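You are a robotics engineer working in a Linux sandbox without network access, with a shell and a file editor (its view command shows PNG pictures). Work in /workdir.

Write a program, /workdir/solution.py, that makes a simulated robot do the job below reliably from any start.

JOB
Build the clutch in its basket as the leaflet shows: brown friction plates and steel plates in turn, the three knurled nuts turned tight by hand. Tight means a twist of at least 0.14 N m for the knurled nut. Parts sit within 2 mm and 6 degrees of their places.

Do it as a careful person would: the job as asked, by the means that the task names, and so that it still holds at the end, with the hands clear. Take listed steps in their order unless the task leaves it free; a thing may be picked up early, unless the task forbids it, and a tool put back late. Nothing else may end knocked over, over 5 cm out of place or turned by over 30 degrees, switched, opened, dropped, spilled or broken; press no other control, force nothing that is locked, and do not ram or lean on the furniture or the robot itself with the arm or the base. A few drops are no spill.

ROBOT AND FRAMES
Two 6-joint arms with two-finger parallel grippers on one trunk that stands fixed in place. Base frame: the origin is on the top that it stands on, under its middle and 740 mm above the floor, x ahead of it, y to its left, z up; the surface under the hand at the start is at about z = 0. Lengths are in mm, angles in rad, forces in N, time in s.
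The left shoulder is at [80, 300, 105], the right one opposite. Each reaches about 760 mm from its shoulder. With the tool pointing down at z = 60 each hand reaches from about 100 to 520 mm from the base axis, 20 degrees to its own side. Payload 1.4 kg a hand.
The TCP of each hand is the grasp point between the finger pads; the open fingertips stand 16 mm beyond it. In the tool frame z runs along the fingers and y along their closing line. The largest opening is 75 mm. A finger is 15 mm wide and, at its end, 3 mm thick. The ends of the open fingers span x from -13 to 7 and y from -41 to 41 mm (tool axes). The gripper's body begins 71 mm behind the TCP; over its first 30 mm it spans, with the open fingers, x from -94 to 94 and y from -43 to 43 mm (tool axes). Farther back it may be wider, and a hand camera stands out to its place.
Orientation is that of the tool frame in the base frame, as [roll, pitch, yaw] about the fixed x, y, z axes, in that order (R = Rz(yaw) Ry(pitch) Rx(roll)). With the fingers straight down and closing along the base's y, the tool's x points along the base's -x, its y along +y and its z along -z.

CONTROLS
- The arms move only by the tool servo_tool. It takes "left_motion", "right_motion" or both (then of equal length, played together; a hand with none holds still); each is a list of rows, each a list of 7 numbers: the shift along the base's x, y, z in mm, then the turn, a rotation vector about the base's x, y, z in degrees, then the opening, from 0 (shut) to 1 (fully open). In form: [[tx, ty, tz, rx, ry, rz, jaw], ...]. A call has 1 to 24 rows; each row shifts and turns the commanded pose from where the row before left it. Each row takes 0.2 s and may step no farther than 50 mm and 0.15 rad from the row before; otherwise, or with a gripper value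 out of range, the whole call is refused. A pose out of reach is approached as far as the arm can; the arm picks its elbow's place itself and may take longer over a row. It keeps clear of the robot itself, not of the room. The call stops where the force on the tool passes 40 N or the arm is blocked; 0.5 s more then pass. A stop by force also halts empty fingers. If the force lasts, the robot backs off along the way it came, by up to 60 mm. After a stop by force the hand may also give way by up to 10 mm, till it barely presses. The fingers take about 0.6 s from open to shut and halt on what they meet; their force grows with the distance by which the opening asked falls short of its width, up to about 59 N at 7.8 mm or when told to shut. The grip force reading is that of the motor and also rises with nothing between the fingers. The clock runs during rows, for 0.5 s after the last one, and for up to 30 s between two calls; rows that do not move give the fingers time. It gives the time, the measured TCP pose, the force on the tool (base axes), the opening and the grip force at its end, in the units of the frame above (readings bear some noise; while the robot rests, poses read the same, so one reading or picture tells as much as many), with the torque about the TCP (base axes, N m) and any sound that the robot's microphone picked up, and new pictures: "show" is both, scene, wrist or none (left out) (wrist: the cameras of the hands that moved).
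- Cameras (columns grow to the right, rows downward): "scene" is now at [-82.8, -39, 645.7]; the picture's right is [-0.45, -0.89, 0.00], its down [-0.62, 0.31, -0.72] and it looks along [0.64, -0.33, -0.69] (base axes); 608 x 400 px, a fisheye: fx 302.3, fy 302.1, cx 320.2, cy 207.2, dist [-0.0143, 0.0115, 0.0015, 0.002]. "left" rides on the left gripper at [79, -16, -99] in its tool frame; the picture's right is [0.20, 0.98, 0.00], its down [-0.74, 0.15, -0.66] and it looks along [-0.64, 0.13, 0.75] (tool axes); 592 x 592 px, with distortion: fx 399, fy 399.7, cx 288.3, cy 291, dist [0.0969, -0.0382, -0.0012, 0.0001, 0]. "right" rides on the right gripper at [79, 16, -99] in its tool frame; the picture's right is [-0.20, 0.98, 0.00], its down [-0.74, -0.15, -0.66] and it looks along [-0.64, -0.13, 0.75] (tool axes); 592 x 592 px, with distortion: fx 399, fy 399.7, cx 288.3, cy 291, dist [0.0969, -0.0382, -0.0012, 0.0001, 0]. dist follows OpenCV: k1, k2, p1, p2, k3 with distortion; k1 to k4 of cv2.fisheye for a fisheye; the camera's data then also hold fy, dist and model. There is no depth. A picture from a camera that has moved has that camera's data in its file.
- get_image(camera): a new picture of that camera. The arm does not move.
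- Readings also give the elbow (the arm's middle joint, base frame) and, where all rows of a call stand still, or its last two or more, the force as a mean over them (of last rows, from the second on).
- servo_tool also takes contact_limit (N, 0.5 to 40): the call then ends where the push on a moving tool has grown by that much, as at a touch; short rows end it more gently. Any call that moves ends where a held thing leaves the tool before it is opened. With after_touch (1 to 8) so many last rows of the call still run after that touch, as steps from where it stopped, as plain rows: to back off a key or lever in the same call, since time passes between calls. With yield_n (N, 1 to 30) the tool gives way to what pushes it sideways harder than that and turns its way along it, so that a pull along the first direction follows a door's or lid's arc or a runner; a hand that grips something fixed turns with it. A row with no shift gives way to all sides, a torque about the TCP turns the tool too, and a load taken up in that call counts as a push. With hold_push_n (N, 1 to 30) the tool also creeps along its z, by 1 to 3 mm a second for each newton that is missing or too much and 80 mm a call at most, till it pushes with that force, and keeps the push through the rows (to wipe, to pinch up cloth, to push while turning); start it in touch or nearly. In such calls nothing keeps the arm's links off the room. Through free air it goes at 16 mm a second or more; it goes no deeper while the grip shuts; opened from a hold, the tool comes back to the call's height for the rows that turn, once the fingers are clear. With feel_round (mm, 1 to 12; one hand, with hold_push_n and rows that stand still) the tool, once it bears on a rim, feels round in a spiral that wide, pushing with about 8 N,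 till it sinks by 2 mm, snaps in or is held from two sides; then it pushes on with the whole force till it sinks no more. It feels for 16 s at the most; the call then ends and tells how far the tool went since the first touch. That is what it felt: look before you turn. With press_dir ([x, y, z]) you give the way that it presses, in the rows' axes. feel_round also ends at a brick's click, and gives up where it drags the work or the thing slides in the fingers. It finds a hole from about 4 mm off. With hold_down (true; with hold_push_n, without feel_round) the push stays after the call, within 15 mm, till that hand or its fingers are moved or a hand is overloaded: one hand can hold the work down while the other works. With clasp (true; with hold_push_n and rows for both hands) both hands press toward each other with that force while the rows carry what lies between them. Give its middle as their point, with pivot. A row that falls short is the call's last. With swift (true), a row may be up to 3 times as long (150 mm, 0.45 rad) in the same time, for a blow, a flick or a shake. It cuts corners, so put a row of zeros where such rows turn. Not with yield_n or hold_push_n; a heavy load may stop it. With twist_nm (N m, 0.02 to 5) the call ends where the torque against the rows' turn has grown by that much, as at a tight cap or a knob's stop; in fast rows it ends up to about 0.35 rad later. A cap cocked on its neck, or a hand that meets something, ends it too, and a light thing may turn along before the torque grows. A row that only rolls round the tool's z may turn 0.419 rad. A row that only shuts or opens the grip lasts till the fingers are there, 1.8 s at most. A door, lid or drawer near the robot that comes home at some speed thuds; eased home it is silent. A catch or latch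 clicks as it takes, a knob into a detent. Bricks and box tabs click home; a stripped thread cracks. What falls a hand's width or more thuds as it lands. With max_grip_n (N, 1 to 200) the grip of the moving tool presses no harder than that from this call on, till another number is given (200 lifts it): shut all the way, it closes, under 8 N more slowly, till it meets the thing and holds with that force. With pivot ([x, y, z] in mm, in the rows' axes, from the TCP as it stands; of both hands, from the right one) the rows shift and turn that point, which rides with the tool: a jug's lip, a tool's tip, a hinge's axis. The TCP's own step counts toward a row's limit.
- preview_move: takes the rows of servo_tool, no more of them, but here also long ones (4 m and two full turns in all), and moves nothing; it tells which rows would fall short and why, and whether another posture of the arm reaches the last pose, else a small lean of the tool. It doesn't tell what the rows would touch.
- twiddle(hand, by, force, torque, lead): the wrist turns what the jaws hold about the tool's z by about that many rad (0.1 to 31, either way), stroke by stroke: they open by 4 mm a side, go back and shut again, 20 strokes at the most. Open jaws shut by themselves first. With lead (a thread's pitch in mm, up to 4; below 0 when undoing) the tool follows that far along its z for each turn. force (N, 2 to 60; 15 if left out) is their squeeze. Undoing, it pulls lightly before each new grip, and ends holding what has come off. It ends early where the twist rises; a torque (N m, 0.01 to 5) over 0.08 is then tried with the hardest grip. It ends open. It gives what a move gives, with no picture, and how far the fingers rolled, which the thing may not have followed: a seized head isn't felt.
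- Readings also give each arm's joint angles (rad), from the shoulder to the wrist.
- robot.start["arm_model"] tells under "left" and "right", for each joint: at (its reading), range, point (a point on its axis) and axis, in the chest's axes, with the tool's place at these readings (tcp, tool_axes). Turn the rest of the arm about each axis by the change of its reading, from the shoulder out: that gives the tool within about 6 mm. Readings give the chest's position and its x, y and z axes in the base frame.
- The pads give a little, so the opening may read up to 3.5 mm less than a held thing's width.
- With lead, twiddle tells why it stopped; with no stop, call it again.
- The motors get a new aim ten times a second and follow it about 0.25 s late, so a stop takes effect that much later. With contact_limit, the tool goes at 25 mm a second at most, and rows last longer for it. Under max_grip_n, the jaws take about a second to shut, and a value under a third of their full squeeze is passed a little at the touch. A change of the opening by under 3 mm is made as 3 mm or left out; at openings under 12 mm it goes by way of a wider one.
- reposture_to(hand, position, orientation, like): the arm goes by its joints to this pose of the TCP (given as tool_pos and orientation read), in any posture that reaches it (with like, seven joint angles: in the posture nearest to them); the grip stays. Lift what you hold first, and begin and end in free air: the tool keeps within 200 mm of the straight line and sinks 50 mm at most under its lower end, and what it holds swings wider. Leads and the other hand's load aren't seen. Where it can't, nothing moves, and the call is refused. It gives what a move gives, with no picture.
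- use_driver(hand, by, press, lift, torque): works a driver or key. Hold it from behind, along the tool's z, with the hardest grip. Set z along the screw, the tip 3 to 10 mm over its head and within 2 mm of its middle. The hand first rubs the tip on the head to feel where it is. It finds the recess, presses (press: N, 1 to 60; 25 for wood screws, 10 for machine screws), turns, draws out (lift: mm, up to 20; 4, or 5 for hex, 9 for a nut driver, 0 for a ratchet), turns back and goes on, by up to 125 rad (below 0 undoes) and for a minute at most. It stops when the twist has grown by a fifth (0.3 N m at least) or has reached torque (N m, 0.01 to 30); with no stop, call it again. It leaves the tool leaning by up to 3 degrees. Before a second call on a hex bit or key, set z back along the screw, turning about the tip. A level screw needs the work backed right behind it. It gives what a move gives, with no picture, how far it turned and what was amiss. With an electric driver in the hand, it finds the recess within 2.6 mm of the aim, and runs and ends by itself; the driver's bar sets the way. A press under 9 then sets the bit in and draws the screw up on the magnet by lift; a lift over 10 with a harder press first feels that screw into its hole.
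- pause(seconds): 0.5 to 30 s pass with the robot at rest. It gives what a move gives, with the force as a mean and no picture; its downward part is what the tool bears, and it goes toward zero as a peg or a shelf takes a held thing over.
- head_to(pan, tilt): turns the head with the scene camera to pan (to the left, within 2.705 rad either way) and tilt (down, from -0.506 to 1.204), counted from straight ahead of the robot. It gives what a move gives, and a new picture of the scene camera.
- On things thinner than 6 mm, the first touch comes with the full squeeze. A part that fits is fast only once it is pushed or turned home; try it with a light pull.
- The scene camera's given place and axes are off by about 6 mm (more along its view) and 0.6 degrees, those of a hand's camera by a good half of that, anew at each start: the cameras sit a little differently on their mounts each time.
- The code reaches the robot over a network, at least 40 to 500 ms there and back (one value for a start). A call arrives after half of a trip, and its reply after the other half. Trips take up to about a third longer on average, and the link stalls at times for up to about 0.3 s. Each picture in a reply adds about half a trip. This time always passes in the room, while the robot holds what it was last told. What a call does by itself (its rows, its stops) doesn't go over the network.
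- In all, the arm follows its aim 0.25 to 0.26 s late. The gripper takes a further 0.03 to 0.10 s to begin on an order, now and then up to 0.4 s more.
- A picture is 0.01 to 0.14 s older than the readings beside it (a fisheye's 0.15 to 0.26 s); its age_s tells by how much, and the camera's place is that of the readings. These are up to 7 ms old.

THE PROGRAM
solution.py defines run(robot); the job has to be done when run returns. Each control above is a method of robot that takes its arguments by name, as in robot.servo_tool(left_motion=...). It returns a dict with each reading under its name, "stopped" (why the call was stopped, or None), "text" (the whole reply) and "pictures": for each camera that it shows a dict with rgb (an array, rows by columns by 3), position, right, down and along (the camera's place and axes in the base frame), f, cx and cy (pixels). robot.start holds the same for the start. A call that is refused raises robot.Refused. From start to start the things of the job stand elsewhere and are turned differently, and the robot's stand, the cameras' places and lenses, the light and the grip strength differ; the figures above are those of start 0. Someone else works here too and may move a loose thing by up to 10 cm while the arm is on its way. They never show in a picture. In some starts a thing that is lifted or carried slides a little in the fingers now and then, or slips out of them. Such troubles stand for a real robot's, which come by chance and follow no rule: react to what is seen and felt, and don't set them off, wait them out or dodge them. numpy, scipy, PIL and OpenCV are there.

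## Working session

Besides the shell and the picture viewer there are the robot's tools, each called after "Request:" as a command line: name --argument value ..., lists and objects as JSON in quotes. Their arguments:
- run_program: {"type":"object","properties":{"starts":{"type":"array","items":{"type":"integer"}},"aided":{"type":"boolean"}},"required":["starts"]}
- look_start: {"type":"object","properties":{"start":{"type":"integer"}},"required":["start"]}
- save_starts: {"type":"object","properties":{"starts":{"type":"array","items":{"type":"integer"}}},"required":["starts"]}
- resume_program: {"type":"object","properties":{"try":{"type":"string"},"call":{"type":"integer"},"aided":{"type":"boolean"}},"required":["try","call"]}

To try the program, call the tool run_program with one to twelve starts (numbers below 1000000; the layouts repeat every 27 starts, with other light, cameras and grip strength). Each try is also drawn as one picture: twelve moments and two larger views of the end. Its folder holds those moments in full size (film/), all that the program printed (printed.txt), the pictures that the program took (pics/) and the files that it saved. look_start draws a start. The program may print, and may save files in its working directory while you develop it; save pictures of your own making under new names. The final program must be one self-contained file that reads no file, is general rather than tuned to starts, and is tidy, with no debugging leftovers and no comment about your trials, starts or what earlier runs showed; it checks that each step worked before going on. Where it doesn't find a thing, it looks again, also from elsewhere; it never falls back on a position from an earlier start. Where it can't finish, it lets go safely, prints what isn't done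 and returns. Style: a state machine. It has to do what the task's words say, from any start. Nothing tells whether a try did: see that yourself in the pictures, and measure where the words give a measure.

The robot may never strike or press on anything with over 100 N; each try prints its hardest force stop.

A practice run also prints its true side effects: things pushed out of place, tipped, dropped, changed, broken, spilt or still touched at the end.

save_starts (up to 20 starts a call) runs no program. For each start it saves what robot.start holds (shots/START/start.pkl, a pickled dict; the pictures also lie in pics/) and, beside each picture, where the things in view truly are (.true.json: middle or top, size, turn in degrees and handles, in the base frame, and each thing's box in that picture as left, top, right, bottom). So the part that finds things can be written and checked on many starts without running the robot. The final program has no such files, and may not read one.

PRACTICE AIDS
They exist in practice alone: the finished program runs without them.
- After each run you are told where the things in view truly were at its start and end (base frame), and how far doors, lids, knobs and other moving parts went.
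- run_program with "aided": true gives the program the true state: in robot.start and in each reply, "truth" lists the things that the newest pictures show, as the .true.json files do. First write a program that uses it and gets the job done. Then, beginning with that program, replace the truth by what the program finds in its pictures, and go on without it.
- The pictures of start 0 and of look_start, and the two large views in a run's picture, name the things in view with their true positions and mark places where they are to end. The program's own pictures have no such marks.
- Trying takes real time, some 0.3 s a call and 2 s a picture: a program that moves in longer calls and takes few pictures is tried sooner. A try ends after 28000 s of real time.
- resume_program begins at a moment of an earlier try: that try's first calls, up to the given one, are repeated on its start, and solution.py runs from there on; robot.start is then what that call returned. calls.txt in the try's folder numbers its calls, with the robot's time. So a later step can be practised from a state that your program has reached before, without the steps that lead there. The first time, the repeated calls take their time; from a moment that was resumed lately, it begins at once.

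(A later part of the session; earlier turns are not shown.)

```bash
cd /workdir; sed -n 251,470p src/e_plan.py
```

```text
            if not y and abs(slant) > (0 if rank else 15):
                continue
            cost += rank * (0.5 if y else 7.5)
        R = ry(-radians(slant)) @ DOWN
        pad = np.array([0.5 + np.clip(4.2 * sin(radians(slant)), -3, 3), 0, 12.3])
        below = -((np.array([[-5, 0, 16], [7, 0, 16]]) - pad) @ R.T)[:, 2].min()
        height = kind.half - bite + below
        if abs(slant) > 55:
            height, pad = kind.waist[1] + 2 * rank, pad - [0, 0, 1]
        tool = pose(rz(radians(turn))) @ pose(R, np.array([0, y, height]) - R @ pad)
        if kind in PLATES:
            cost += 25 * max(0.45 - unit(apply(tool, CAMERA))[2], 0)
        found.append(Grip(inv(tool), width, loose, cost + 1.5 * rank, 2.0 if bite < 3.7 else 0.5))
    return found


GRIPS = {kind: grips(kind) for kind in PLATES + SMALL}


def likenesses(kind, T, toward):
    """The poses in which a part looks as it does at T. A round one's begin with the x axis level, or toward a bearing."""
    found = []
    for S in [T, T @ FLIP] if kind.either_way else [T]:
        if kind.either_way and S[2, 2] < -0.5:
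            continue
        if not kind.fold:
            level = np.cross(UP, S[:3, 2]) if 8 < tilt(S) < 172 else np.cross(UP, toward)
            local = S[:3, :3].T @ level
            S = S @ pose(rz(np.arctan2(local[1], local[0]) - pi / 2))
        found += [S @ pose(rz(radians(a))) for a in range(0, 360, kind.fold or 15)]
    return found


@dataclass
class Goal:
    """Where a part is to be let go."""
    T: np.ndarray
    entry: float = 0.0          # how much higher it first meets something
    hover: float = HOVER        # how much higher it is clear of everything
    fall: float = 0.0           # how much higher it may be let go
    cost: float = 0.0
    seat: bool = False          # its place in the clutch, not a spot on the table


@dataclass
class Plan:
    cost: float
    arm: Arm
    grip: Grip
    take: np.ndarray            # the part's pose as it is taken
    goal: Goal
    put: np.ndarray             # the part's pose as it is let go


def posture_cost(arm, q):
    near_limit = np.maximum(0.2 - np.minimum(q - LOWEST, HIGHEST - q), 0)
    return 0.5 * q[5] ** 2 + 2 * (q[4] - pi / 2) ** 2 + 40 * (near_limit ** 2).sum() + 50 * max(0.9 - q[2], 0) ** 2


def cramped(room):
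    return np.inf if room < 0.3 else 0.6 * max(4 - room, 0) ** 2


def screwing(arm, nut, held, step=0.1, angle=4.2, margin=0.05):
    """Joint readings, about step rad apart, that screw a held nut down from its pose by an angle, or as far as the arm can."""
    path, back = [], inv(held)
    for a in np.linspace(0, angle, round(angle / step) + 1):
        q = arm.solve(nut @ pose(rz(-a), (0, 0, -PITCH * a / (2 * pi))) @ back, margin)
        if q is None or (path and abs(q[5] - path[-1][5]) > 1):
            break
        path.append(q)
    return path


class Stroke:
    """The way in which an arm turns a nut farthest at a time: the grip, the turn to begin with and the angle."""

    def __init__(self, arm, p):
        def steps(held, turn):
            return len(screwing(arm, pose(turn, p), held, 0.15)) - 1

        options = product([g for g in GRIPS[NUT] if g.slant < 16 and not g.cost], map(rz, np.arange(0, 2 * pi, 0.15)))
        grip, self.turn = max(options, key=lambda o: steps(lifted(o[0].held, 1.5), o[1]) - o[0].slant / 4)
        self.arm, self.held = arm, lifted(grip.held, 1.5)
        self.angle = 0.15 * max(steps(self.held, self.turn), 0)

    def path(self, p, step):
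        """The joint readings for a nut whose middle is at p."""
        path = screwing(self.arm, pose(self.turn, p), self.held, step, self.angle, -0.03)
        if len(path) < 2:
            raise Trouble('the arm cannot turn the nut')
        return path


def best_put(arm, kind, grip, goal, space):
    """The cost and the pose of the best way to let a gripped part go at a goal."""
    options = []
    for T in likenesses(kind, goal.T, goal.T[:3, 3] - arm.base()):
        tool = T @ inv(grip.held)
        q = arm.solve(tool) if tool[2, 2] < -0.45 else None
        if q is not None and (not goal.seat or arm.solve(lifted(tool, goal.hover), 0.02) is not None):
            short = max(12 - len(screwing(arm, T, grip.held, 0.25)), 0) if goal.seat and kind is NUT else 0
            options.append((posture_cost(arm, q) + 0.3 * short ** 2, T))
    best = np.inf, None
    for cost, T in sorted(options, key=lambda o: o[0])[:10]:
        for fall in np.arange(0, goal.fall + 0.1, 1.5):
            q = arm.solve(lifted(T @ inv(grip.held), fall))
            if cost + 0.5 * fall >= best[0] or q is None:
                break
            room = space.room(arm, q, *sorted((grip.width, grip.loose))) + (1.5 if goal.fall else 0)
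            if cost + 0.5 * fall + cramped(room) < best[0]:
                best = cost + 0.5 * fall + cramped(room), lifted(T, fall)
    return best


def make_plan(arm, part, goals, solids, bound=np.inf):
    """The cheapest way for an arm to bring a part to one of the goals, if one is cheaper than bound."""
    kind, here = part.kind, Space(solids, part.p)
    poses = likenesses(kind, part.T, part.p - arm.base())
    own = kind.shape.skin(2)
    options = []
    for grip in GRIPS[kind]:
        least = grip.cost + min(goal.cost + slant_cost(kind, grip, goal) for goal in goals)
        for T in poses if least < bound else []:
            tool = T @ inv(grip.held)
            q = arm.solve(tool, 0.02) if tool[2, 2] < -0.5 and abs(tool[2, 1]) < 0.5 else None
            if q is not None and all(norm(gap(tool, bad) / [4, 4, 2, .2, .2, .2]) > 1 for bad in part.barred):
                cost = posture_cost(arm, q) + 5 * (1 + tool[2, 2]) + 12 * tool[2, 1] ** 2
                options.append((least + cost, grip.cost + cost, grip, T, q))
    best, puts, spaces = None, {}, {}
    for least, cost, grip, T, q in sorted(options, key=lambda o: o[0]):
        if least >= bound:
            break
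        if puts.get(grip, (0,))[0] + cost >= bound:
            continue
        if kind in PLATES and finger_room(apply(grip.held, own), grip.loose, grip.loose).min() < 1.5:
            puts[grip] = np.inf, None, None
            continue
        openings = sorted((grip.width, grip.loose))
        cost += cramped(here.room(arm, q, *openings))
        if cost >= bound or min(here.room(arm, raised(arm, q, h), *openings) for h in (12, 28, HOVER)) < 0.3:
            continue
        if grip not in puts:
            puts[grip] = np.inf, None, None
            for k, goal in enumerate(goals):
                extra = goal.cost + slant_cost(kind, grip, goal)
                if extra < min(puts[grip][0], bound):
                    if k not in spaces:
                        spaces[k] = Space(solids, goal.T[:3, 3])
                    put_cost, put = best_put(arm, kind, grip, goal, spaces[k])
                    if put_cost + extra < puts[grip][0]:
                        puts[grip] = put_cost + extra, goal, put
        if cost + puts[grip][0] < bound:
            bound = cost + puts[grip][0]
            best = Plan(bound, arm, grip, T, *puts[grip][1:])
    return best


def slant_cost(kind, grip, goal):
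    """Parts go into the clutch best with the tool along their axis; a nut has to be turned that way."""
    if not goal.seat:
        return grip.slant / 40 if tilt(goal.T) < 45 else 0
    if grip.slant > (16 if kind is NUT else 42):
        return np.inf
    return grip.slant / (1 if kind is NUT else 10 if kind in (FRICTION, STEEL) else 4)


def renew(plan, part, solids):
    """Fits a plan to where its part has been seen since; tells whether the plan still holds."""
    arm, grip = plan.arm, plan.grip
    take = min(likenesses(part.kind, part.T, part.p - arm.base()), key=lambda T: norm(gap(plan.take, T)[3:]))
    if not part.kind.fold:
        take = pose(swing(plan.take[:3, 2], take[:3, 2]) @ plan.take[:3, :3], part.p)
    q, d = arm.solve(take @ inv(grip.held), 0.0), gap(plan.take, take)
    if q is None or norm(d[:3]) > 14 or norm(d[3:]) > radians(12):
        return False
    plan.take, space = take, Space(solids, part.p)
    return min(space.room(arm, raised(arm, q, h), *sorted((grip.width, grip.loose))) for h in (0, 12, 28)) > 0


def raking(arm, part, solids):
    """How the shut fingertips, set down behind a part's top, draw it toward the arm.

    Gives their first and last pose and the part's way, or None. A part on its side rolls along under the fingers,
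    so they begin that much farther behind it; were it to get out under their tips, it would spring away.
    """
    space, skin = Space(solids, part.p), apply(part.T, part.kind.shape.skin(2))
    inward, riding = (arm.base() - part.p) * [1, 1, 0], skin + UP * (16 if part.kind in PLATES else 3.5)
    rolls = part.kind in SMALL and 60 < tilt(part.T) < 120
    across = rolls * unit(np.cross(UP, part.T[:3, 2]))
    strokes, margins = ((45, 30, 23, 17, 12, 7), (9, 6)) if rolls else ((130, 80, 45, 20), (10, 6, 2, -3))
    options = []
    for angle in radians(np.arange(-60, 61, 15)):
        way = rz(angle) @ unit(inward)
        gaps = np.array([space.tree.query(riding + s * way)[0].min() for s in range(0, 140, 5)])
        free = 5 * np.argmax(np.r_[gaps < min(2.5, gaps[0] - 0.5), True]) - 12
        lengths = {min(length, free) for length in strokes if free > 10}
        askew = abs(way @ across) * norm(np.cross(way, across))
        for share, pitch, roll, beyond, length in product((1, 0.5, 0), (44, 50, 56, 59, 62), (90, -90), margins, lengths):
            gain = min(length * cos(angle), max(norm(inward) - 590, 30))
            cost = 60 * askew - 3 * gain if rolls else 50 * abs(angle) * (1.3 - share) - 0.7 * gain
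            options.append((cost - 5 * beyond + abs(pitch - 52) + length / 20, share * angle, pitch, roll, beyond, length * way))
    for _, turn, pitch, roll, beyond, way in sorted(options, key=lambda o: o[0]):
        R, out, slope = rz(turn) @ arm.facing(part.p, pitch, roll)[:3, :3], rz(turn) @ -unit(inward), np.tan(radians(80 - pitch))
        ahead, beside = (skin - part.p) @ out, (skin - part.p) @ np.cross(UP, out)
        k = np.argmax(np.where((ahead < 20) & (np.abs(beside) < 7), skin[:, 2] + slope * ahead, -99))
        edge, slip = np.r_[(part.p + ahead[k] * out)[:2], skin[k, 2]], across * (across @ way)
        behind = beyond - slip @ out
        if rolls and (slope * behind > edge[2] or not -0.7 * behind < slip @ R[:, 0] < 6):
            continue
        first, last = (pose(R, edge + beyond * out + shift - np.clip(slope * depth, 0, edge[2]) * UP
                            - R @ [-2, -2.8 * np.sign(R[2, 1]), 16]) for shift, depth in ((-slip, behind), (way, beyond)))
        path = [arm.solve(first + share * (last - first), 0.0) for share in np.linspace(0, 1, 7)]
        if all(q is not None and space.room(arm, q, 0, 0) > 2 for q in path):
            return first, last, way
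    return None
```

```bash
cd /workdir; cat src/f_find.py
```

```text
# ---------------------------------------------------------------- finding things

RING = Shape(3).circle(51, 0)
LYING = [rz(radians(a)) @ ry(pi / 2) for a in range(0, 360, 20)]
LEANING = [rz(radians(a)) @ ry(radians(t)) for t, step in ((25, 60), (48, 36), (70, 30), (115, 36))
           for a in range(0, 360, step)]
FOUND, CLEAR = 0.42, 0.62       # the scores at which a part's model counts as fitting, and as fitting beyond doubt


def on_bench(P, margin=0):
    return np.all((P[..., :2] > BENCH[0] + margin) & (P[..., :2] < BENCH[1] - margin), axis=-1)


def plan_grid(low, high, step, z):
    X, Y = np.meshgrid(np.arange(low[0], high[0], step), np.arange(low[1], high[1], step))
    return np.dstack([X, Y, 0 * X + z])


def tints(view, table_points=None):
    """Redness, blueness and brightness of each pixel as logarithms, counted from those of the table."""
    if 'tints' not in view.cache:
        g = np.log(cv2.GaussianBlur(view.rgb.astype(np.float32), (0, 0), 0.7 if view.fisheye else 1.2) + 6)
        tint = np.dstack([g[..., 0] - g[..., 1], g[..., 2] - g[..., 1], g[..., 1]])
        if table_points is None:
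            table_points = view.ground(pixel_grid(view, 10), 0)
            table_points = table_points[on_bench(table_points)]
            table_points = table_points[view.shows(table_points)]
        values = sample(tint, view.project(table_points)) if len(table_points) else tint[::8, ::8].reshape(-1, 3)
        values = values[(values[:, 2] > 3.9) & (np.abs(values[:, :2]).max(1) < 0.45)]
        table = [-0.1, -0.05, 4.8]
        if len(values) > 30:
            greenness = -values[:, 0] - values[:, 1]
            greenest = values[(greenness > np.percentile(greenness, 50)) & (values[:, 0] < np.percentile(values[:, 0], 60))]
            table = np.median(greenest if len(greenest) else values, 0)
        view.cache['tints'] = tint - np.float32(table)
    return view.cache['tints']


def coloured(tint, colour):
    red, blue, bright = np.moveaxis(tint, -1, 0)
    if colour == 'red':
        return (red > 0.45) & (red + 2 * blue > 0.35)
    if colour == 'yellow':
        return (blue < -0.38) & (red < -0.8 * blue - 0.12) & (red > 0.02)
    if colour == 'brown':
        return (red > 0.33) & (red > -0.9 * blue) & (red + 2 * blue < 0.35)
    if colour == 'cream':
        return (red > 0.07) & (red < 0.33) & (blue < -0.03) & (blue > -0.45) & (bright > 0.15)
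    if colour == 'blue':
        return (blue > 0.25) & (red < -0.2)
    if colour == 'table':
        return (np.abs(red + blue) < 0.06) & (np.abs(red) < 0.11) & (np.abs(bright) < 0.7)
    metal = (red + blue > 0.07) & (blue > -0.04) & (red > 0.02) & (red < 0.3) & (blue < 0.35)
    return metal | (bright < -1.25) if colour == 'metal' else metal & (bright < 0.25)


def find_fixture(view):
    """The fixture's pose in the base frame, from a picture of the scene camera."""
    step, half = 6, 70
    grid = plan_grid((-400, -950), (1050, 950), step, 10)
    uv = view.project(grid)
    ahead = plan_grid((80, -400), (500, 400), 10, 0).reshape(-1, 3)
    tint = sample(tints(view, ahead[view.framed(view.project(ahead))]), uv)
    picture = np.float32(np.dstack([coloured(tint, 'cream'), coloured(tint, 'blue')]) & view.framed(uv)[..., None])
    guesses = []
    for yaw in radians(np.arange(0, 360, 5)):
        P = plan_grid([-half * step] * 2, [half * step + 1] * 2, step, 0) @ rz(yaw)
        x, y = P[..., 0], np.abs(P[..., 1])
        rack = np.maximum(np.abs(x - 135) - 22, np.abs(y - 240) - 150)
        stand = np.min([norm(P[..., :2] - at, axis=-1) for at in STANDS], axis=0)
        cream = 1.0 * ((rack < 0) | (stand < 24)) - 0.8 * (((rack > 5) & (rack < 30)) | ((stand > 30) & (stand < 42)))
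        square = np.maximum(np.abs(x), y)
        blue = 3.0 * (square < 70) - 1.5 * ((square > 80) & (square < 110))
        _, score, _, (i, j) = cv2.minMaxLoc(cv2.matchTemplate(picture, np.float32(np.dstack([cream, blue])), cv2.TM_CCORR))
        guesses.append((score, pose(rz(yaw), grid[j + half, i + half] * [1, 1, 0])))
    fits = [view.fit(Fixture(), T, spread(15, 6, 0.7, 4), sigmas=(5, 4, 3, 2, 1.5, 1, 0.7))
            for _, T in sorted(guesses, key=lambda g: -g[0])[:2]]
    return max(fits, key=lambda f: f.score)


def find_leaflet(view):
    guesses = [pose(None, (222, y, 0)) for y in range(-120, 141, 12)]
    fits = [view.fit(LEAFLET, T, spread(15, 1, 0.5, 3), sigmas=(4, 2, 1)) for T in guesses]

    def contrast(fit):
        """Paper inside the outline, something darker outside."""
        heights = np.linspace(0.1, 0.9, 9)
        sides = [np.c_[134 * heights, 0 * heights + y, 265 * heights] for y in (-204, 204, -219, 219)]
        bright = [sample(tints(view), view.project(apply(fit.T, P)))[:, 2] for P in sides]
        return np.clip(np.r_[bright[0] - bright[2], bright[1] - bright[3]], -0.3, 0.3).mean()

    return max(fits, key=lambda f: f.score + 2 * contrast(f))


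def agreement(view, shape, T, but=None):
    """How well the picture's edges run along the shape's."""
    P, D = view.edges(shape, T, but)
    if len(P) < 8:
        return 0.0
    uv, n = view.trace(apply(T, P), D @ T[:3, :3].T)
    return (sample(view.grain(), uv) * np.c_[n[:, 0] ** 2 - n[:, 1] ** 2, 2 * n[:, 0] * n[:, 1]]).sum(1).mean()


def share(view, colour, P, but=None):
    """The share of the points P, as far as they show, that have a colour."""
    P = P[view.shows(P, but)] if len(P) else P
    return coloured(sample(tints(view), view.project(P)), colour).mean() if len(P) else 0.0


def hoop(T, radius):
    a = np.linspace(0, 2 * pi, 61)[1:]
    return apply(T, np.c_[radius * cos(a), radius * sin(a), 0 * a])


def pixel_grid(view, step):
    return plan_grid((step / 2, step / 2), view.rgb.shape[1::-1], step, 0)[..., :2].reshape(-1, 2)


def ring_places(view, z):
    """Where circles of a plate's size show at about the height z."""
    step = 2.0
    corners = view.ground(pixel_grid(view, 24), z)
    corners = corners[on_bench(corners) & (norm(corners - view.eye, axis=1) < SIGHT)]
    if len(corners) < 4:
        return []
    grid = plan_grid(corners.min(0) - 50, corners.max(0) + 50, step, z)
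    uv = view.project(grid)
    flat = sample(cv2.GaussianBlur(view.soft, (0, 0), 1.2), uv)
    gx, gy = cv2.Sobel(flat, -1, 1, 0) / 8, cv2.Sobel(flat, -1, 0, 1) / 8
    xx, yy, xy = (gx * gx).sum(2), (gy * gy).sum(2), (gx * gy).sum(2)
    m = np.sqrt(xx + yy) + 1e-6
    weight = np.float32(view.framed(uv)) / ((m + 6) * m)
    X, Y = np.meshgrid(*[np.arange(-58, 59, step)] * 2)
    r = np.hypot(X, Y) + 1e-6
    band = np.exp(-0.5 * ((r - 51) / 1.6) ** 2)
    kernels = np.float32([X * X - Y * Y, 2 * X * Y] / r ** 2 * band / band.sum())
    match = sum(cv2.filter2D(image * weight, -1, kernel, borderType=cv2.BORDER_CONSTANT)
                for image, kernel in zip((xx - yy, 2 * xy), kernels))
    brown = np.float32(coloured(sample(tints(view), uv), 'brown') & view.framed(uv))
    lining = np.float32(np.abs(r - 44.7) < 5.5)
    match += 0.5 * cv2.filter2D(brown, -1, (lining - 0.5 * (r < 58) * (1 - lining)) / lining.sum(), borderType=cv2.BORDER_CONSTANT)
    peaks = (match == cv2.dilate(match, np.ones((13, 13)))) & (match > 0.1)
    return list(grid[peaks][np.argsort(-match[peaks])][:10])


def fringe(view, kind, T, but):
    """Points just outside a part's outline, but for those that others of its kind stand behind."""
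    skin = apply(T, kind.shape.skin(2))
    hull = view.project(skin)
    hull = hull[ConvexHull(hull).vertices]
    along = np.r_[0, np.cumsum(norm(np.roll(hull, -1, 0) - hull, axis=1))]
    uv = np.c_[[np.interp(np.linspace(0, along[-1], 60), along, np.r_[c, c[0]]) for c in hull.T]].T
    uv += unit(uv - uv.mean(0)) * (2.5 + view.scale(T[:3, 3]))
    rays = view.rays(uv)
    for owner, shape, other in view.solids:
        if shape is kind.shape and owner is not but and len(rays):
            rays = rays[~view.behind(shape, other, view.eye + 1000 * rays)]
    return view.eye + rays * norm(T[:3, 3] - view.eye)


def buried(kind, T):
    """Whether a small part would lie inside a rack, and not upright in its row of holes."""
    x, y, z = np.abs(apply(T, kind.shape.skin(2)) - (135, 0, 0)).T
    return np.mean((x < 20) & (np.abs(y - 240) < 148) & (z < 10)) > 0.15 and (abs(T[0, 3] - 135) > 5 or tilt(T) % 170 > 10)


def ripple(view, T):
    """How uneven the nut's flat top shows. Its other end, with the collar, has much the same outline, but shows rings."""
    if T[:3, 2] @ unit(view.eye - T[:3, 3]) < 0.35 or view.scale(T[:3, 3]) < 1.7:
        return 0.0
    face = T @ pose(None, NUT.half * UP)
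    rings = [sample(tints(view), view.project(hoop(face, r)))[:, 2] for r in np.linspace(4.6, 8.2, 5)]
    return np.abs(np.diff(rings, 2, axis=0)).mean()


def rating(view, kind, fit, but=None):
    """The fit with its score cut down where the picture lacks the part's colour.

    Dark metal has faint edges on the table; it gains where its colour ends at its outline.
    """
    if fit.count < (80 if kind in PLATES else 30) or (kind in SMALL and buried(kind, fit.T)):
        return Fit(fit.T)
    score = fit.score
    if kind in PLATES:
        if but is None and abs(unit(view.eye - fit.T[:3, 3]) @ fit.T[:3, 2]) < 0.25:
            return Fit(fit.T)
        face = hoop(lifted(fit.T, -4 if kind is PRESSURE else kind.half), 45)
        brown = share(view, 'brown', face, but)
        colour = brown / 0.4 if kind is FRICTION else 1.3 - 2 * brown - 1.5 * share(view, 'table', face, but)
    else:
        skin, round_it = apply(fit.T, kind.shape.skin(2) * [0.85, 0.85, 0.9]), fringe(view, kind, fit.T, but)
        colour = share(view, kind.colour, skin, but) / 0.5
        if kind.colour in ('red', 'yellow'):
            colour = min(colour / 1.5, 1) - 0.7 * share(view, kind.colour, round_it, but)
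        else:
            score += 0.25 * max(share(view, 'metal', skin, but) - share(view, 'metal', round_it, but) - 0.45, 0)
        if kind is NUT:
            score *= np.clip(1.5 - 10 * ripple(view, fit.T), 0.7, 1)
    return Fit(fit.T, score * np.clip(colour, 0, 1), fit.count, fit.info)


def plate_at(view, p, but=None):
    """The plate whose rim shows near the point p: its kind and its fit."""
    leans = [np.eye(3)] + [rot(rz(a) @ [0.2, 0, 0]) for a in np.arange(4) * pi / 2]
    rims = []
    for R in leans:
        rims.append(view.fit(RING, pose(R, p), spread(6, 8, 8, 1), sigmas=(5, 3, 2, 1), but=but))
        if rims[0].score > 0.6 or rims[0].count < 25:
            break
    rim = max(rims, key=lambda f: f.score)
    if rim.score < 0.3 or rim.count < 25:
        return None, Fit(rim.T)
    if share(view, 'brown', hoop(rim.T, 45), but) > 0.25:
        kinds = [FRICTION]
    else:
        kinds = [PRESSURE, STEEL] if share(view, 'metal', hoop(rim.T, 30), but) > 0.6 else [STEEL, PRESSURE]
    found = []
    for kind in kinds:
        middle = pose(None, (0, 0, 4 if kind is PRESSURE else -kind.half))
        levels = [rim.T, pose(None, rim.T[:3, 3])] + ([rim.T @ pose(None, (0, 0, 6))] if kind is PRESSURE else [])
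        turns = np.arange(0, kind.fold, 6 if kind is PRESSURE else 4)
        poses = sorted((T @ middle @ pose(rz(radians(a))) for T in levels for a in turns),
                       key=lambda T: -agreement(view, kind.shape, T, but))
        found += [(kind, rating(view, kind, view.fit(kind.shape, T, spread(5, 8, 6, 5), but=but), but)) for T in poses[:2]]
        if found[-1][1].score > 0.55:
            break
    return max(found, key=lambda f: f[1].score)


def blobs(view, colour):
    """Patches of a colour, of about a small part's size, that no known thing accounts for: middle pixel and mask."""
    mask = coloured(tints(view), colour)
    v, u = np.nonzero(mask[::2, ::2])
    if not len(u):
        return []
    ground = view.ground(2 * np.c_[u, v], 2)
    free = on_bench(ground, 25) & (norm(ground - view.eye, axis=1) < SIGHT)
    plain = colour in ('grey', 'metal')
    dark = tints(view)[2 * v, 2 * u, 2] < -0.7
    for owner, shape, T in view.solids:
        # A small part may lie on the fixture or on a plate; there only a clear colour tells it from them.
        bears = isinstance(owner, Fixture) or (isinstance(owner, Part) and owner.kind in PLATES)
        if not bears or (plain and shape not in (STAND, RACK)):
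            test = free & ~dark if shape in (FRICTION.shape, STEEL.shape) else free
            free[np.flatnonzero(test)[view.behind(shape, T, ground[test], 2.0)]] = False
    keep = np.zeros(mask[::2, ::2].shape, np.uint8)
    keep[v[free], u[free]] = 1
    mask = np.uint8(mask) & np.kron(keep, np.ones((2, 2), np.uint8))[:mask.shape[0], :mask.shape[1]]
    mask = cv2.morphologyEx(cv2.morphologyEx(mask, cv2.MORPH_CLOSE, np.ones((3, 3))), cv2.MORPH_OPEN, np.ones((5, 5)))
    count, labels, stats, middles = cv2.connectedComponentsWithStats(mask)
    found = []
    for k in range(1, count):
        area = stats[k, cv2.CC_STAT_AREA] / view.scale(view.ground(middles[k], 10)) ** 2
        if (110 if plain else 70) < area < 1500 and view.framed(middles[k], 12):
            found.append((middles[k], labels == k))
    return found


def silhouette(view, kind, T):
    image = np.zeros(view.rgb.shape[:2], np.uint8)
    outline = cv2.convexHull(np.float32(view.project(apply(T, kind.shape.skin(2))).clip(-2000, 2000)))
    return cv2.fillConvexPoly(image, np.int32(16 * outline), 1, shift=4) > 0


def resting(kind, R, level):
    """The height of the middle of a part that lies on a level with the turn R."""
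    return level - (kind.shape.skin(2) @ R[2]).min()


def seal_contrast(view, T):
    """How much darker than its races the bearing's seal shows."""
    face = T @ pose(None, (0, 0, 5 * np.sign(apply(inv(T), view.eye)[2])))
    outer, seal, inner = (np.median(sample(tints(view), view.project(hoop(face, r)))[:, 2]) for r in (11.8, 9, 6.1))
    return min(outer, inner) - seal


def leaning(T, slack=6):
    """Whether a part neither stands nor lies level."""
    return slack < tilt(T) % 90 < 90 - slack


def levels(view, kind, pixel, floor):
    """The heights that a small part could stand on where a pixel shows it; floor has points on all that could bear it."""
    for x, y, z in POCKETS.get(kind, ()):
        if norm(np.cross((x, y, z + kind.half) - view.eye, view.rays(pixel))) < 5:
            return [z]
    found, floor = [], floor[norm(np.cross(floor - view.eye, view.rays(pixel)), axis=1) < 25]
    for level in np.arange(0.0, 100, 2):
        below = floor[np.abs(floor[:, :2] - view.ground(pixel, level + kind.half)[:2]).max(1) < 5, 2]
        top = below.max() if len(below) else 0.0
        if (abs(top - level) <= 1 or level == 0) and all(abs(min(top, level + 1) - z) > 1.5 for z in found):
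            found.append(top if level else 0.0)
    return sorted(found)[:4]


def small_part_at(view, kinds, pixel, mask, floor):
    """The small part that a patch shows: its kind and its fit. It stands, it lies, or it leans on something."""
    def guess(kind, R, level):
        return pose(R, view.ground(pixel, resting(kind, R, level)))

    def rated(kind, fit):
        fit = rating(view, kind, fit)
        fit.score *= min(1.0, 0.35 + (silhouette(view, kind, fit.T) & mask).sum() / mask.sum() / 1.3)
        if kind is BEARING:
            fit.score *= np.clip(seal_contrast(view, fit.T) / 0.35, 0, 1)
        propped = norm(floor[floor[:, 2] > 4] - fit.T[:3, 3], axis=1).min() < np.hypot(kind.radius, kind.half) + 3
        fit.score -= 0.03 * (tilt(fit.T) % 174 > 6) + leaning(fit.T) * (0.07 * (kind.colour == 'grey') + 0.1 * (not propped))
        return kind, fit

    def tried(kind, turns, heights, cov, count):
        turns = [R for R in turns if R[2, 2] > -0.1 or not kind.either_way]
        slid = [view.slide(kind.shape, guess(kind, R, z), reach, level=True) for R, z in product(turns, heights)]
        return [rated(kind, view.fit(kind.shape, fit.T, cov, sigmas=(4, 3, 2.5, 1.5, 1, 0.7)))
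                for fit in sorted(slid, key=lambda f: -f.score)[:count]]

    reach, found = int(9 * view.scale(view.ground(pixel, 10))) + 2, []
    heights = {kind: levels(view, kind, pixel, floor) for kind in kinds}
    for kind in kinds:
        found += tried(kind, [np.eye(3), rx(pi)], heights[kind], spread(5, 0.15, 0.7, 1), 8)
    for kind in kinds if max(fit.score for _, fit in found) < CLEAR else []:
        found += tried(kind, LYING, heights[kind], spread(5, 0.15, 0.7, 15), 6) if kind is not RETAINER else []
        found += tried(kind, LEANING, heights[kind][:1], spread(5, 2, 15, 15), 5)
    return max(found, key=lambda f: f[1].score)
```

```bash
cd /workdir; cat src/g_world.py
```

```text
# ---------------------------------------------------------------- what is known of the bench

CELLS = plan_grid(BENCH[0] + 10, BENCH[1], 20, 4).reshape(-1, 3)
PALM = Shape().block(BODY)


def in_clutch(part):
    return norm(part.p[:2]) < 62 and part.p[2] > 25


def lies_on(a, b):
    """Whether part a would be moved if part b were lifted."""
    if a is b or norm((a.p - b.p)[:2]) > a.kind.radius + b.kind.radius + 25:
        return False
    A, B = (apply(part.T, part.kind.shape.skin(2)) for part in (a, b))
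    over, under = (P[cKDTree(Q[:, :2]).query(P[:, :2], distance_upper_bound=2.5)[0] < 9] for P, Q in ((A, B), (B, A)))
    if not len(over):
        return False
    if a.kind in SMALL and b.kind in PLATES and tilt(a.T) > 12:
        return over[:, 2].max() > under[:, 2].min()
    if b.kind in SMALL and a.kind in PLATES and tilt(b.T) > 12:
        return under[:, 2].max() <= over[:, 2].min()
    return over[:, 2].mean() > under[:, 2].mean()


def refit(view, part, cov):
    """Fits a part near its known pose; a fit from farther off counts only if it is clearly better."""
    best, kind = Fit(part.T), part.kind
    trials = [(part.T, sigmas, 0.015) for sigmas in ((1.5, 1, 0.7), (3, 2, 1.5, 1, 0.7), (6, 4, 2.5, 1.5, 1, 0.7))]
    if kind in SMALL and not kind.either_way:
        trials.append((part.T @ FLIP, (6, 4, 2.5, 1.5, 1, 0.7), 0.04))
    for T, sigmas, margin in trials:
        fit = rating(view, kind, view.fit(kind.shape, T, cov, sigmas=sigmas, but=part), part)
        if fit.score > best.score + margin:
            best = fit
    if kind.fold and best.score:
        turns = [best.T @ pose(rz(radians(a))) for a in np.linspace(0, kind.fold, 12, endpoint=False)]
        T = max(turns, key=lambda T: agreement(view, kind.shape, T, part))
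        fit = best if T is turns[0] else rating(view, kind, view.fit(kind.shape, T, cov, but=part), part)
        if fit.score > best.score + 0.015:
            best = fit
    return best


def sits(part, seat, proud=0.0):
    """Whether a part is seen in its seat; a small one's height and lean show less exactly than a plate's."""
    height, lean = (2.5, 7) if part.kind in SMALL else (1.7, 4.5)
    off, upright = part.p - seat[:3, 3], min(tilt(part.T), 180 - tilt(part.T) if part.kind.either_way else 180)
    return norm(off[:2]) < 2 and -height < off[2] < height + proud and upright < lean


def grounded(view, kind, T, floor):
    """Slides a small part's pose along the line of sight till it rests on what lies under it."""
    skin, ray = apply(T, kind.shape.skin(2)), unit(T[:3, 3] - view.eye)
    low = skin[skin[:, 2].argmin()]
    under = floor[(norm(floor[:, :2] - low[:2], axis=1) < 3) & (floor[:, 2] < low[2] + 4), 2]
    air = min(low[2], low[2] - max(under, default=0.0), key=abs)
    return pose(None, -ray * air / ray[2]) @ T if kind in SMALL and abs(air) < 4 and leaning(T) else T


class World:
    """The arms, the fixture and the parts, as the pictures have shown them."""

    def __init__(self, robot):
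        self.robot = robot
        self.right, self.left = self.arms = Arm(robot, 'right'), Arm(robot, 'left')
        self.fixture, self.furniture, self.parts = Fixture(), [], []
        self.ghosts = []                        # parts that have turned out to be none
        self.load = self.held = None            # the part in the hand, and its pose in the tool frame
        self.seen = np.zeros(len(CELLS), bool)

    def loose(self, kind=None):
        return [p for p in self.parts if not p.built and p is not self.load and kind in (None, p.kind)]

    def solids(self, arm, *but):
        """All that an arm has to keep clear of."""
        columns = [(ARM_COLUMN, pose(None, other.base() * [1, 1, 0])) for other in self.arms if other is not arm]
        parts = [(p.kind.shape, p.T) for p in self.parts if p not in but and p is not self.load]
        return self.fixture.members + self.furniture + columns + parts

    def floor(self, *but):
        """Points on all that lies or stands on the table."""
        solids = self.solids(None, *but)
        return np.vstack([apply(T, shape.skin(4 if shape.size()[1] < 170 else 15)) for shape, T in solids])

    def likely(self, rounds):
        """The cells worth searching: first those round the fixture, later all."""
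        x, y = np.abs(CELLS[:, :2] - (50, 0)).T
        near = ((x < 260) & (y < 520)) | (rounds > 1)
        taken = np.abs(CELLS[:, :2]).max(1) < 66
        for shape, T in self.furniture + [(ARM_COLUMN, pose(None, arm.base() * [1, 1, 0])) for arm in self.arms]:
            if shape is not ARM_PLATE:
                taken |= shape.hides(apply(inv(T), 1e4 * UP), apply(inv(T), CELLS), 5)
        return near & ~taken

    def spots(self, arm, part, R, cost=0.0):
        """Bare places within easy reach of the right arm, where an arm could put a part down.

        R is the part's turn there, with x pointing away from the right arm's base.
        """
        kind, floor = part.kind, self.floor(part)
        places = [(*cell[:2], resting(kind, R, 0)) for cell in CELLS[self.seen & on_bench(CELLS, 80)]]
        spare = cKDTree(floor[:, :2]).query(np.reshape(places, (-1, 3))[:, :2])[0] - kind.radius - 6 * (kind is FRICTION)
        for at in STANDS if kind in PLATES else []:
            gaps = [norm(p.p[:2] - at) - p.kind.radius for p in self.parts if p is not part]
            places, spare = places + [(*at, 12 + kind.half)], np.r_[spare, min(gaps + [999]) - kind.radius]
        places = np.reshape(places, (-1, 3))
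        own, right = (norm((places - a.base())[:, :2], axis=1) for a in (arm, self.right))
        costs = ((right - 320) / 70) ** 2 + (np.maximum(own - 400, 0) / 60) ** 2 + norm(places - part.p, axis=1) / 150
        costs += np.maximum(45 - spare, 0) / 8 + np.where(spare < (8 if kind in PLATES else 18), np.inf, 0)
        costs[norm((places - part.p)[:, :2], axis=1) < 45] = np.inf
        goals = []
        while len(goals) < 3 and len(costs) and costs.min() < np.inf:
            best = costs.argmin()
            x, y, _ = places[best] - self.right.base()
            goals.append(Goal(pose(rz(np.arctan2(y, x)) @ R, places[best]), fall=9, cost=cost + costs[best]))
            costs[norm(places - places[best], axis=1) < 70] = np.inf
        return goals

    # -- the scene camera

    def find_bench(self):
        """Finds the fixture and the leaflet, turning the head where the first picture doesn't show them."""
        picture = self.robot.start['pictures']['scene']
        for pan in (-0.4, 0.1, -0.8, None):
            view = View(picture)
            fit = find_fixture(view)
            if fit.score > 0.36 and fit.count > 500:
                break
            if pan is None:
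                raise Trouble('the basket is not to be seen')
            picture = self.robot.head_to(pan=pan, tilt=0.9)['pictures']['scene']
        view.T = inv(fit.T) @ view.T
        stand = inv(pose(swing(fit.T[:3, 2], UP) @ fit.T[:3, :3], fit.T[:3, 3] * [1, 1, 0]))
        self.furniture = [(WALL, pose()), (BINS, pose()), (POLE, stand), (LEAFLET, find_leaflet(view).T)]
        for arm in self.arms:
            arm.stand = stand
            self.furniture.append((ARM_PLATE, stand @ pose(None, arm.foot * [1, 1, 0])))

    # -- the hands' cameras

    def find_mount(self, arm, picture):
        """Finds where the camera sits on the hand from where its picture shows the fingers."""
        view = View(picture)
        guesses = [pose(None, depth * view.T[:3, 2]) @ arm.reading for depth in range(-12, 13, 4)]
        fit = view.search(finger_shape(arm.width), guesses, spread(7, 7, 0.35, 0.35), 40)
        arm.mount = inv(fit.T if fit.score > 0.4 else arm.reading) @ view.T
        return fit.score > 0.6

    def stage(self, view, arm):
        """Gives a hand's picture its camera's true pose and the solids that stand in it."""
        tool = arm.tool()
        if self.load:
            self.load.T = tool @ self.held
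        view.T = tool @ arm.mount
        view.solids = [(arm, finger_shape(arm.width), tool), (arm, PALM, tool)]
        view.solids += [(self.fixture, shape, T) for shape, T in self.fixture.members]
        view.solids += [(part, part.kind.shape, part.T) for part in self.parts]
        view.solids += [(self, shape, T) for shape, T in self.furniture]
        view.solids += [(self, ARM_FOOT if a is arm else ARM_COLUMN, pose(None, a.base() * [1, 1, 0])) for a in self.arms]

    def fixture_in(self, view, arm, cov):
        """Fits the fixture to a hand's picture, searching as widely as the arm's errors call for."""
        own = self.fixture
        if not arm.calibrated:
            draws = np.random.default_rng(0).multivariate_normal(np.zeros(6), cov, 16)
            slid = sorted((view.slide(own, nudge(pose(), d), 90, own) for d in draws), key=lambda f: -f.score)
            fits = [view.fit(own, f.T, cov, pose(), (6, 4, 4, 2.5, 1.5, 1, 0.7), own) for f in slid[:4]]
            return max(fits, key=lambda f: f.score)
        middle = view.ground(view.centre * [1, 0.7], 20)
        A = np.c_[np.eye(3), np.cross(np.eye(3), middle).T]
        doubt = np.sqrt(np.trace(A @ cov @ A.T)) * view.scale(middle)
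        fit = view.fit(own, pose(), cov, but=own)
        if fit.count and fit.score < 0.45:
            wider = view.fit(own, view.slide(own, pose(), int(3 * doubt) + 3, own).T, cov, pose(), but=own)
            fit = max(fit, wider, key=lambda f: f.score)
        return fit

    def follow_basket(self, view):
        """Notes how the basket has turned on its base, with all that is built into it."""
        own = self.fixture
        fit = view.fit(BASKET, own.basket, spread(0.5, 0.3, 0.2, 2), but=own)
        if fit.score > 0.4 and fit.count > 250:
            turn = pose(rz(gap(own.basket, fit.T)[5]))
            own.basket = turn @ own.basket
            for part in self.parts:
                part.T = turn @ part.T if part.built else part.T

    def look(self, arm):
        """Takes a picture with a hand's camera, and corrects the arm's errors by the fixture in it."""
        view = View(arm.play([], 0, show='wrist')['pictures'][arm.hand])
        for again in (True, False):
            self.stage(view, arm)
            J, cov, before = arm.sensitivity(), arm.cov, arm.tool()
            fit = self.fixture_in(view, arm, J @ cov @ J.T)
            if fit.score < 0.36 or fit.count < (100 if arm.calibrated else 500):
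                return view
            arm.learn(J, fit)
            arm.calibrated = True
            if not again or norm(gap(before, arm.tool())[:3]) < 4:
                break
            arm.cov = cov
        self.stage(view, arm)
        if view.scale(HUB_TOP * UP) > 1.5:
            self.follow_basket(view)
            self.stage(view, arm)
        return view

    def revisit(self, view, part):
        """Fits a known part anew, and forgets it if it is plainly not there; tells whether it is in doubt."""
        kind, scale = part.kind, view.scale(part.p)
        shown = view.shows(apply(part.T, kind.shape.skin(4)), part).mean()
        if shown < 0.4 or scale < view.focal[0] / SIGHT:
            return False
        level = not leaning(part.T, 4)
        cov = spread(3, 0.1, 0.5, 8) if level and kind in SMALL else spread(3, 0.7, 2, 3) if level else spread(3, 2, 4, 4)
        fit = refit(view, part, cov)
        if fit.score < FOUND + 0.1:
            wider = rating(view, kind, view.search(kind.shape, [part.T], cov, int(7 * scale), part, True), part)
            fit = max(fit, wider, key=lambda f: f.score)
        if level and kind in SMALL and fit.count and not in_clutch(part):
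            fit = self.relevel(view, part, fit, cov)
        closer = scale * shown > 1.25 * part.sure
        if fit.score > FOUND + (0.08 if closer and shown > 0.7 else 0):
            if scale * shown > 0.75 * part.sure:
                part.T = fit.T if level else grounded(view, kind, fit.T, self.floor(part))
                part.sure, part.score = scale * shown, fit.score
            part.view = view.given
        elif shown > 0.7 and (scale * shown > 0.6 * part.sure or fit.score < 0.15):
            self.parts.remove(part)
        doubted = part in self.parts and kind in SMALL and closer and fit.score < CLEAR and not in_clutch(part)
        view.solids = [s for s in view.solids if s[0] is not part]
        view.solids += [(part, kind.shape, part.T)] * (part in self.parts and not doubted)
        return doubted

    def relevel(self, view, part, fit, cov):
        """Tries a small part's fit on each height that it could stand on along the line of sight."""
        kind, pixel = part.kind, view.project(fit.T[:3, 3])
        heights = [resting(kind, fit.T[:3, :3], z) for z in levels(view, kind, pixel, self.floor(part))]
        others = [pose(fit.T[:3, :3], view.ground(pixel, z)) for z in heights if abs(z - fit.T[2, 3]) > 1.5]
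        fits = [rating(view, kind, view.fit(kind.shape, T, cov, but=part), part) for T in others]
        bonus = 0.04 if len(others) < len(heights) else -0.04
        return max([fit] + fits, key=lambda f: f.score + bonus * (f is fit))

    def discover(self, view, doubted):
        """Adds the parts that a picture shows and that are not known yet, or that it shows to be otherwise."""
        def add(kind, fit):
            if fit.score < FOUND:
                return
            fit.T = grounded(view, kind, fit.T, floor)
            p, skin = fit.T[:3, 3], apply(fit.T, kind.shape.skin(4))
            shown = view.shows(skin).mean()
            for part in [part for part in doubted if norm(np.cross(part.p - p, unit(p - view.eye))) < 11]:
                same = part.kind is kind and part.view is view.given and norm(part.p - p) < 2 and abs(tilt(part.T) - tilt(fit.T)) < 8
                if same or (part.view is view.given and fit.score < part.score + 0.01):
                    return
                self.parts = [other for other in self.parts if other is not part]
            rivals = self.parts + [ghost for ghost in self.ghosts if ghost.kind is kind]
            twin = any((part.kind in SMALL) == (kind in SMALL) and norm(part.p - p) < 11 for part in rivals)
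            if shown > 0.35 and not twin and skin[:, 2].min() > -4 and (kind in SMALL or skin[:, 2].min() < 20):
                self.parts.append(Part(kind, fit.T, view.scale(p) * shown, view.given, fit.score))
                view.solids.append((self.parts[-1], kind.shape, fit.T))

        def wanted(kind):
            return sum(p.built for p in self.parts if p.kind is kind) < kind.count

        floor = self.floor()
        for p in ring_places(view, 14) if any(map(wanted, PLATES)) else []:
            known = any(part.kind in PLATES and norm((part.p - p)[:2]) < 25 for part in self.parts)
            if not known and norm(p[:2]) > 60 and view.shows(hoop(pose(None, p), 45)).mean() > 0.33:
                add(*plate_at(view, p))
        floor = self.floor(*doubted)
        for colour, kinds in (('red', [SPRING]), ('yellow', [NUT]), ('metal', [BEARING, PIN, RETAINER])):
            kinds = list(filter(wanted, kinds))
            for pixel, mask in blobs(view, colour) if kinds else []:
                add(*small_part_at(view, kinds, pixel, mask, floor))

    def weed(self):
        """Drops the poorer of two parts in one place, and those that fit poorly where a kind seems to have too many."""
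        for a, b in combinations(sorted(self.loose(), key=lambda p: -p.score * p.sure), 2):
            if norm(a.p - b.p) < 6 and (a.kind in SMALL) == (b.kind in SMALL) and a in self.parts and b in self.parts:
                self.parts.remove(b)
        for kind in PLATES + SMALL:
            loose = sorted(self.loose(kind), key=lambda p: -p.score)
            accounted = sum(p.kind is kind for p in self.parts) - len(loose)
            for part in loose[max(kind.count - accounted, 0):]:
                if part.score < FOUND + 0.12:
                    self.parts.remove(part)

    def perceive(self, arm):
        """Looks, and brings what is known of the loose parts up to date."""
        view = self.look(arm)
        self.discover(view, [part for part in sorted(self.loose(), key=lambda p: -p.p[2]) if self.revisit(view, part)])
        self.weed()
        near = norm(CELLS - view.eye, axis=1) < SIGHT - 50
        near[near] = view.framed(view.project(CELLS[near]), 25)
        view.solids = [s for s in view.solids if s[1] not in (STAND, RACK, FRICTION.shape, STEEL.shape)]
        self.seen[near] |= view.shows(CELLS[near])
        return view

    def forget(self, part, radius):
        """Gives a part up, and with it what was known of the bench round it."""
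        self.parts = [p for p in self.parts if p is not part]
        self.seen[norm((CELLS - part.p)[:, :2], axis=1) < radius] = False

    def weigh(self, view, arm):
        """Finds how the part lies in the fingers; tells whether it is there.

        A spring's coils offer an edge to almost any pose, so its fit is kept close to the turn that it had.
        """
        part, tool = self.load, arm.tool()
        frame = np.kron(np.eye(2), tool[:3, :3])
        sizes = np.array([2, 1.2, 2, 3, 5, 3] if part.kind in PLATES else [2, 0.5, 2, 2, 6, 2]) * np.repeat([1, radians(1)], 3)
        cov, stiff = (frame @ np.diag((sizes * np.repeat([1, k], 3)) ** 2) @ frame.T for k in (1, 0.3))
        fit = refit(view, part, stiff if part.kind is SPRING else cov)
        if fit.score < 0.55:
            pad = pose(None, (0, 0, 12))
            guesses = [tool @ pad @ pose(ry(radians(a))) @ inv(pad) @ self.held for a in (0, -8, 8, -17, 17, -28, 28, -42, 42)]
            wider = rating(view, part.kind, view.search(part.kind.shape, guesses, cov, 28, but=part), part)
            fit = wider if wider.score > fit.score + 0.04 + 0.2 * norm(gap(part.T, wider.T)[3:]) else fit
        if fit.score < 0.33:
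            return False
        slid = max(norm(np.cross(fit.T[:3, 3] - part.p, unit(part.p - view.eye))) - 1.2, 0)
        part.T = view.ranged(fit.T, part.p, np.diag(0.5 + slid ** 2 * np.array([0.3, 0.3, 3]))) if part.kind in SMALL else fit.T
        self.held = inv(tool) @ part.T
        return True

    def seated(self, view, part, seat):
        """Finds how a part lies that has been let go over its seat."""
        part.T, cov = seat, spread(1.5, 2, 2, 3)
        fit = refit(view, part, cov)
        for height in (-3, 3, 7, 12, 18) if fit.score < 0.55 else ():
            other = rating(view, part.kind, view.fit(part.kind.shape, lifted(seat, height), cov, but=part), part)
            fit = other if other.score > fit.score + 0.04 else fit
        part.T = view.ranged(fit.T, seat[:3, 3], spread(0.5, 1.5, 0, 0)) if part.kind in SMALL else fit.T
        part.sure, part.view, part.score = view.scale(part.p), view.given, fit.score
```

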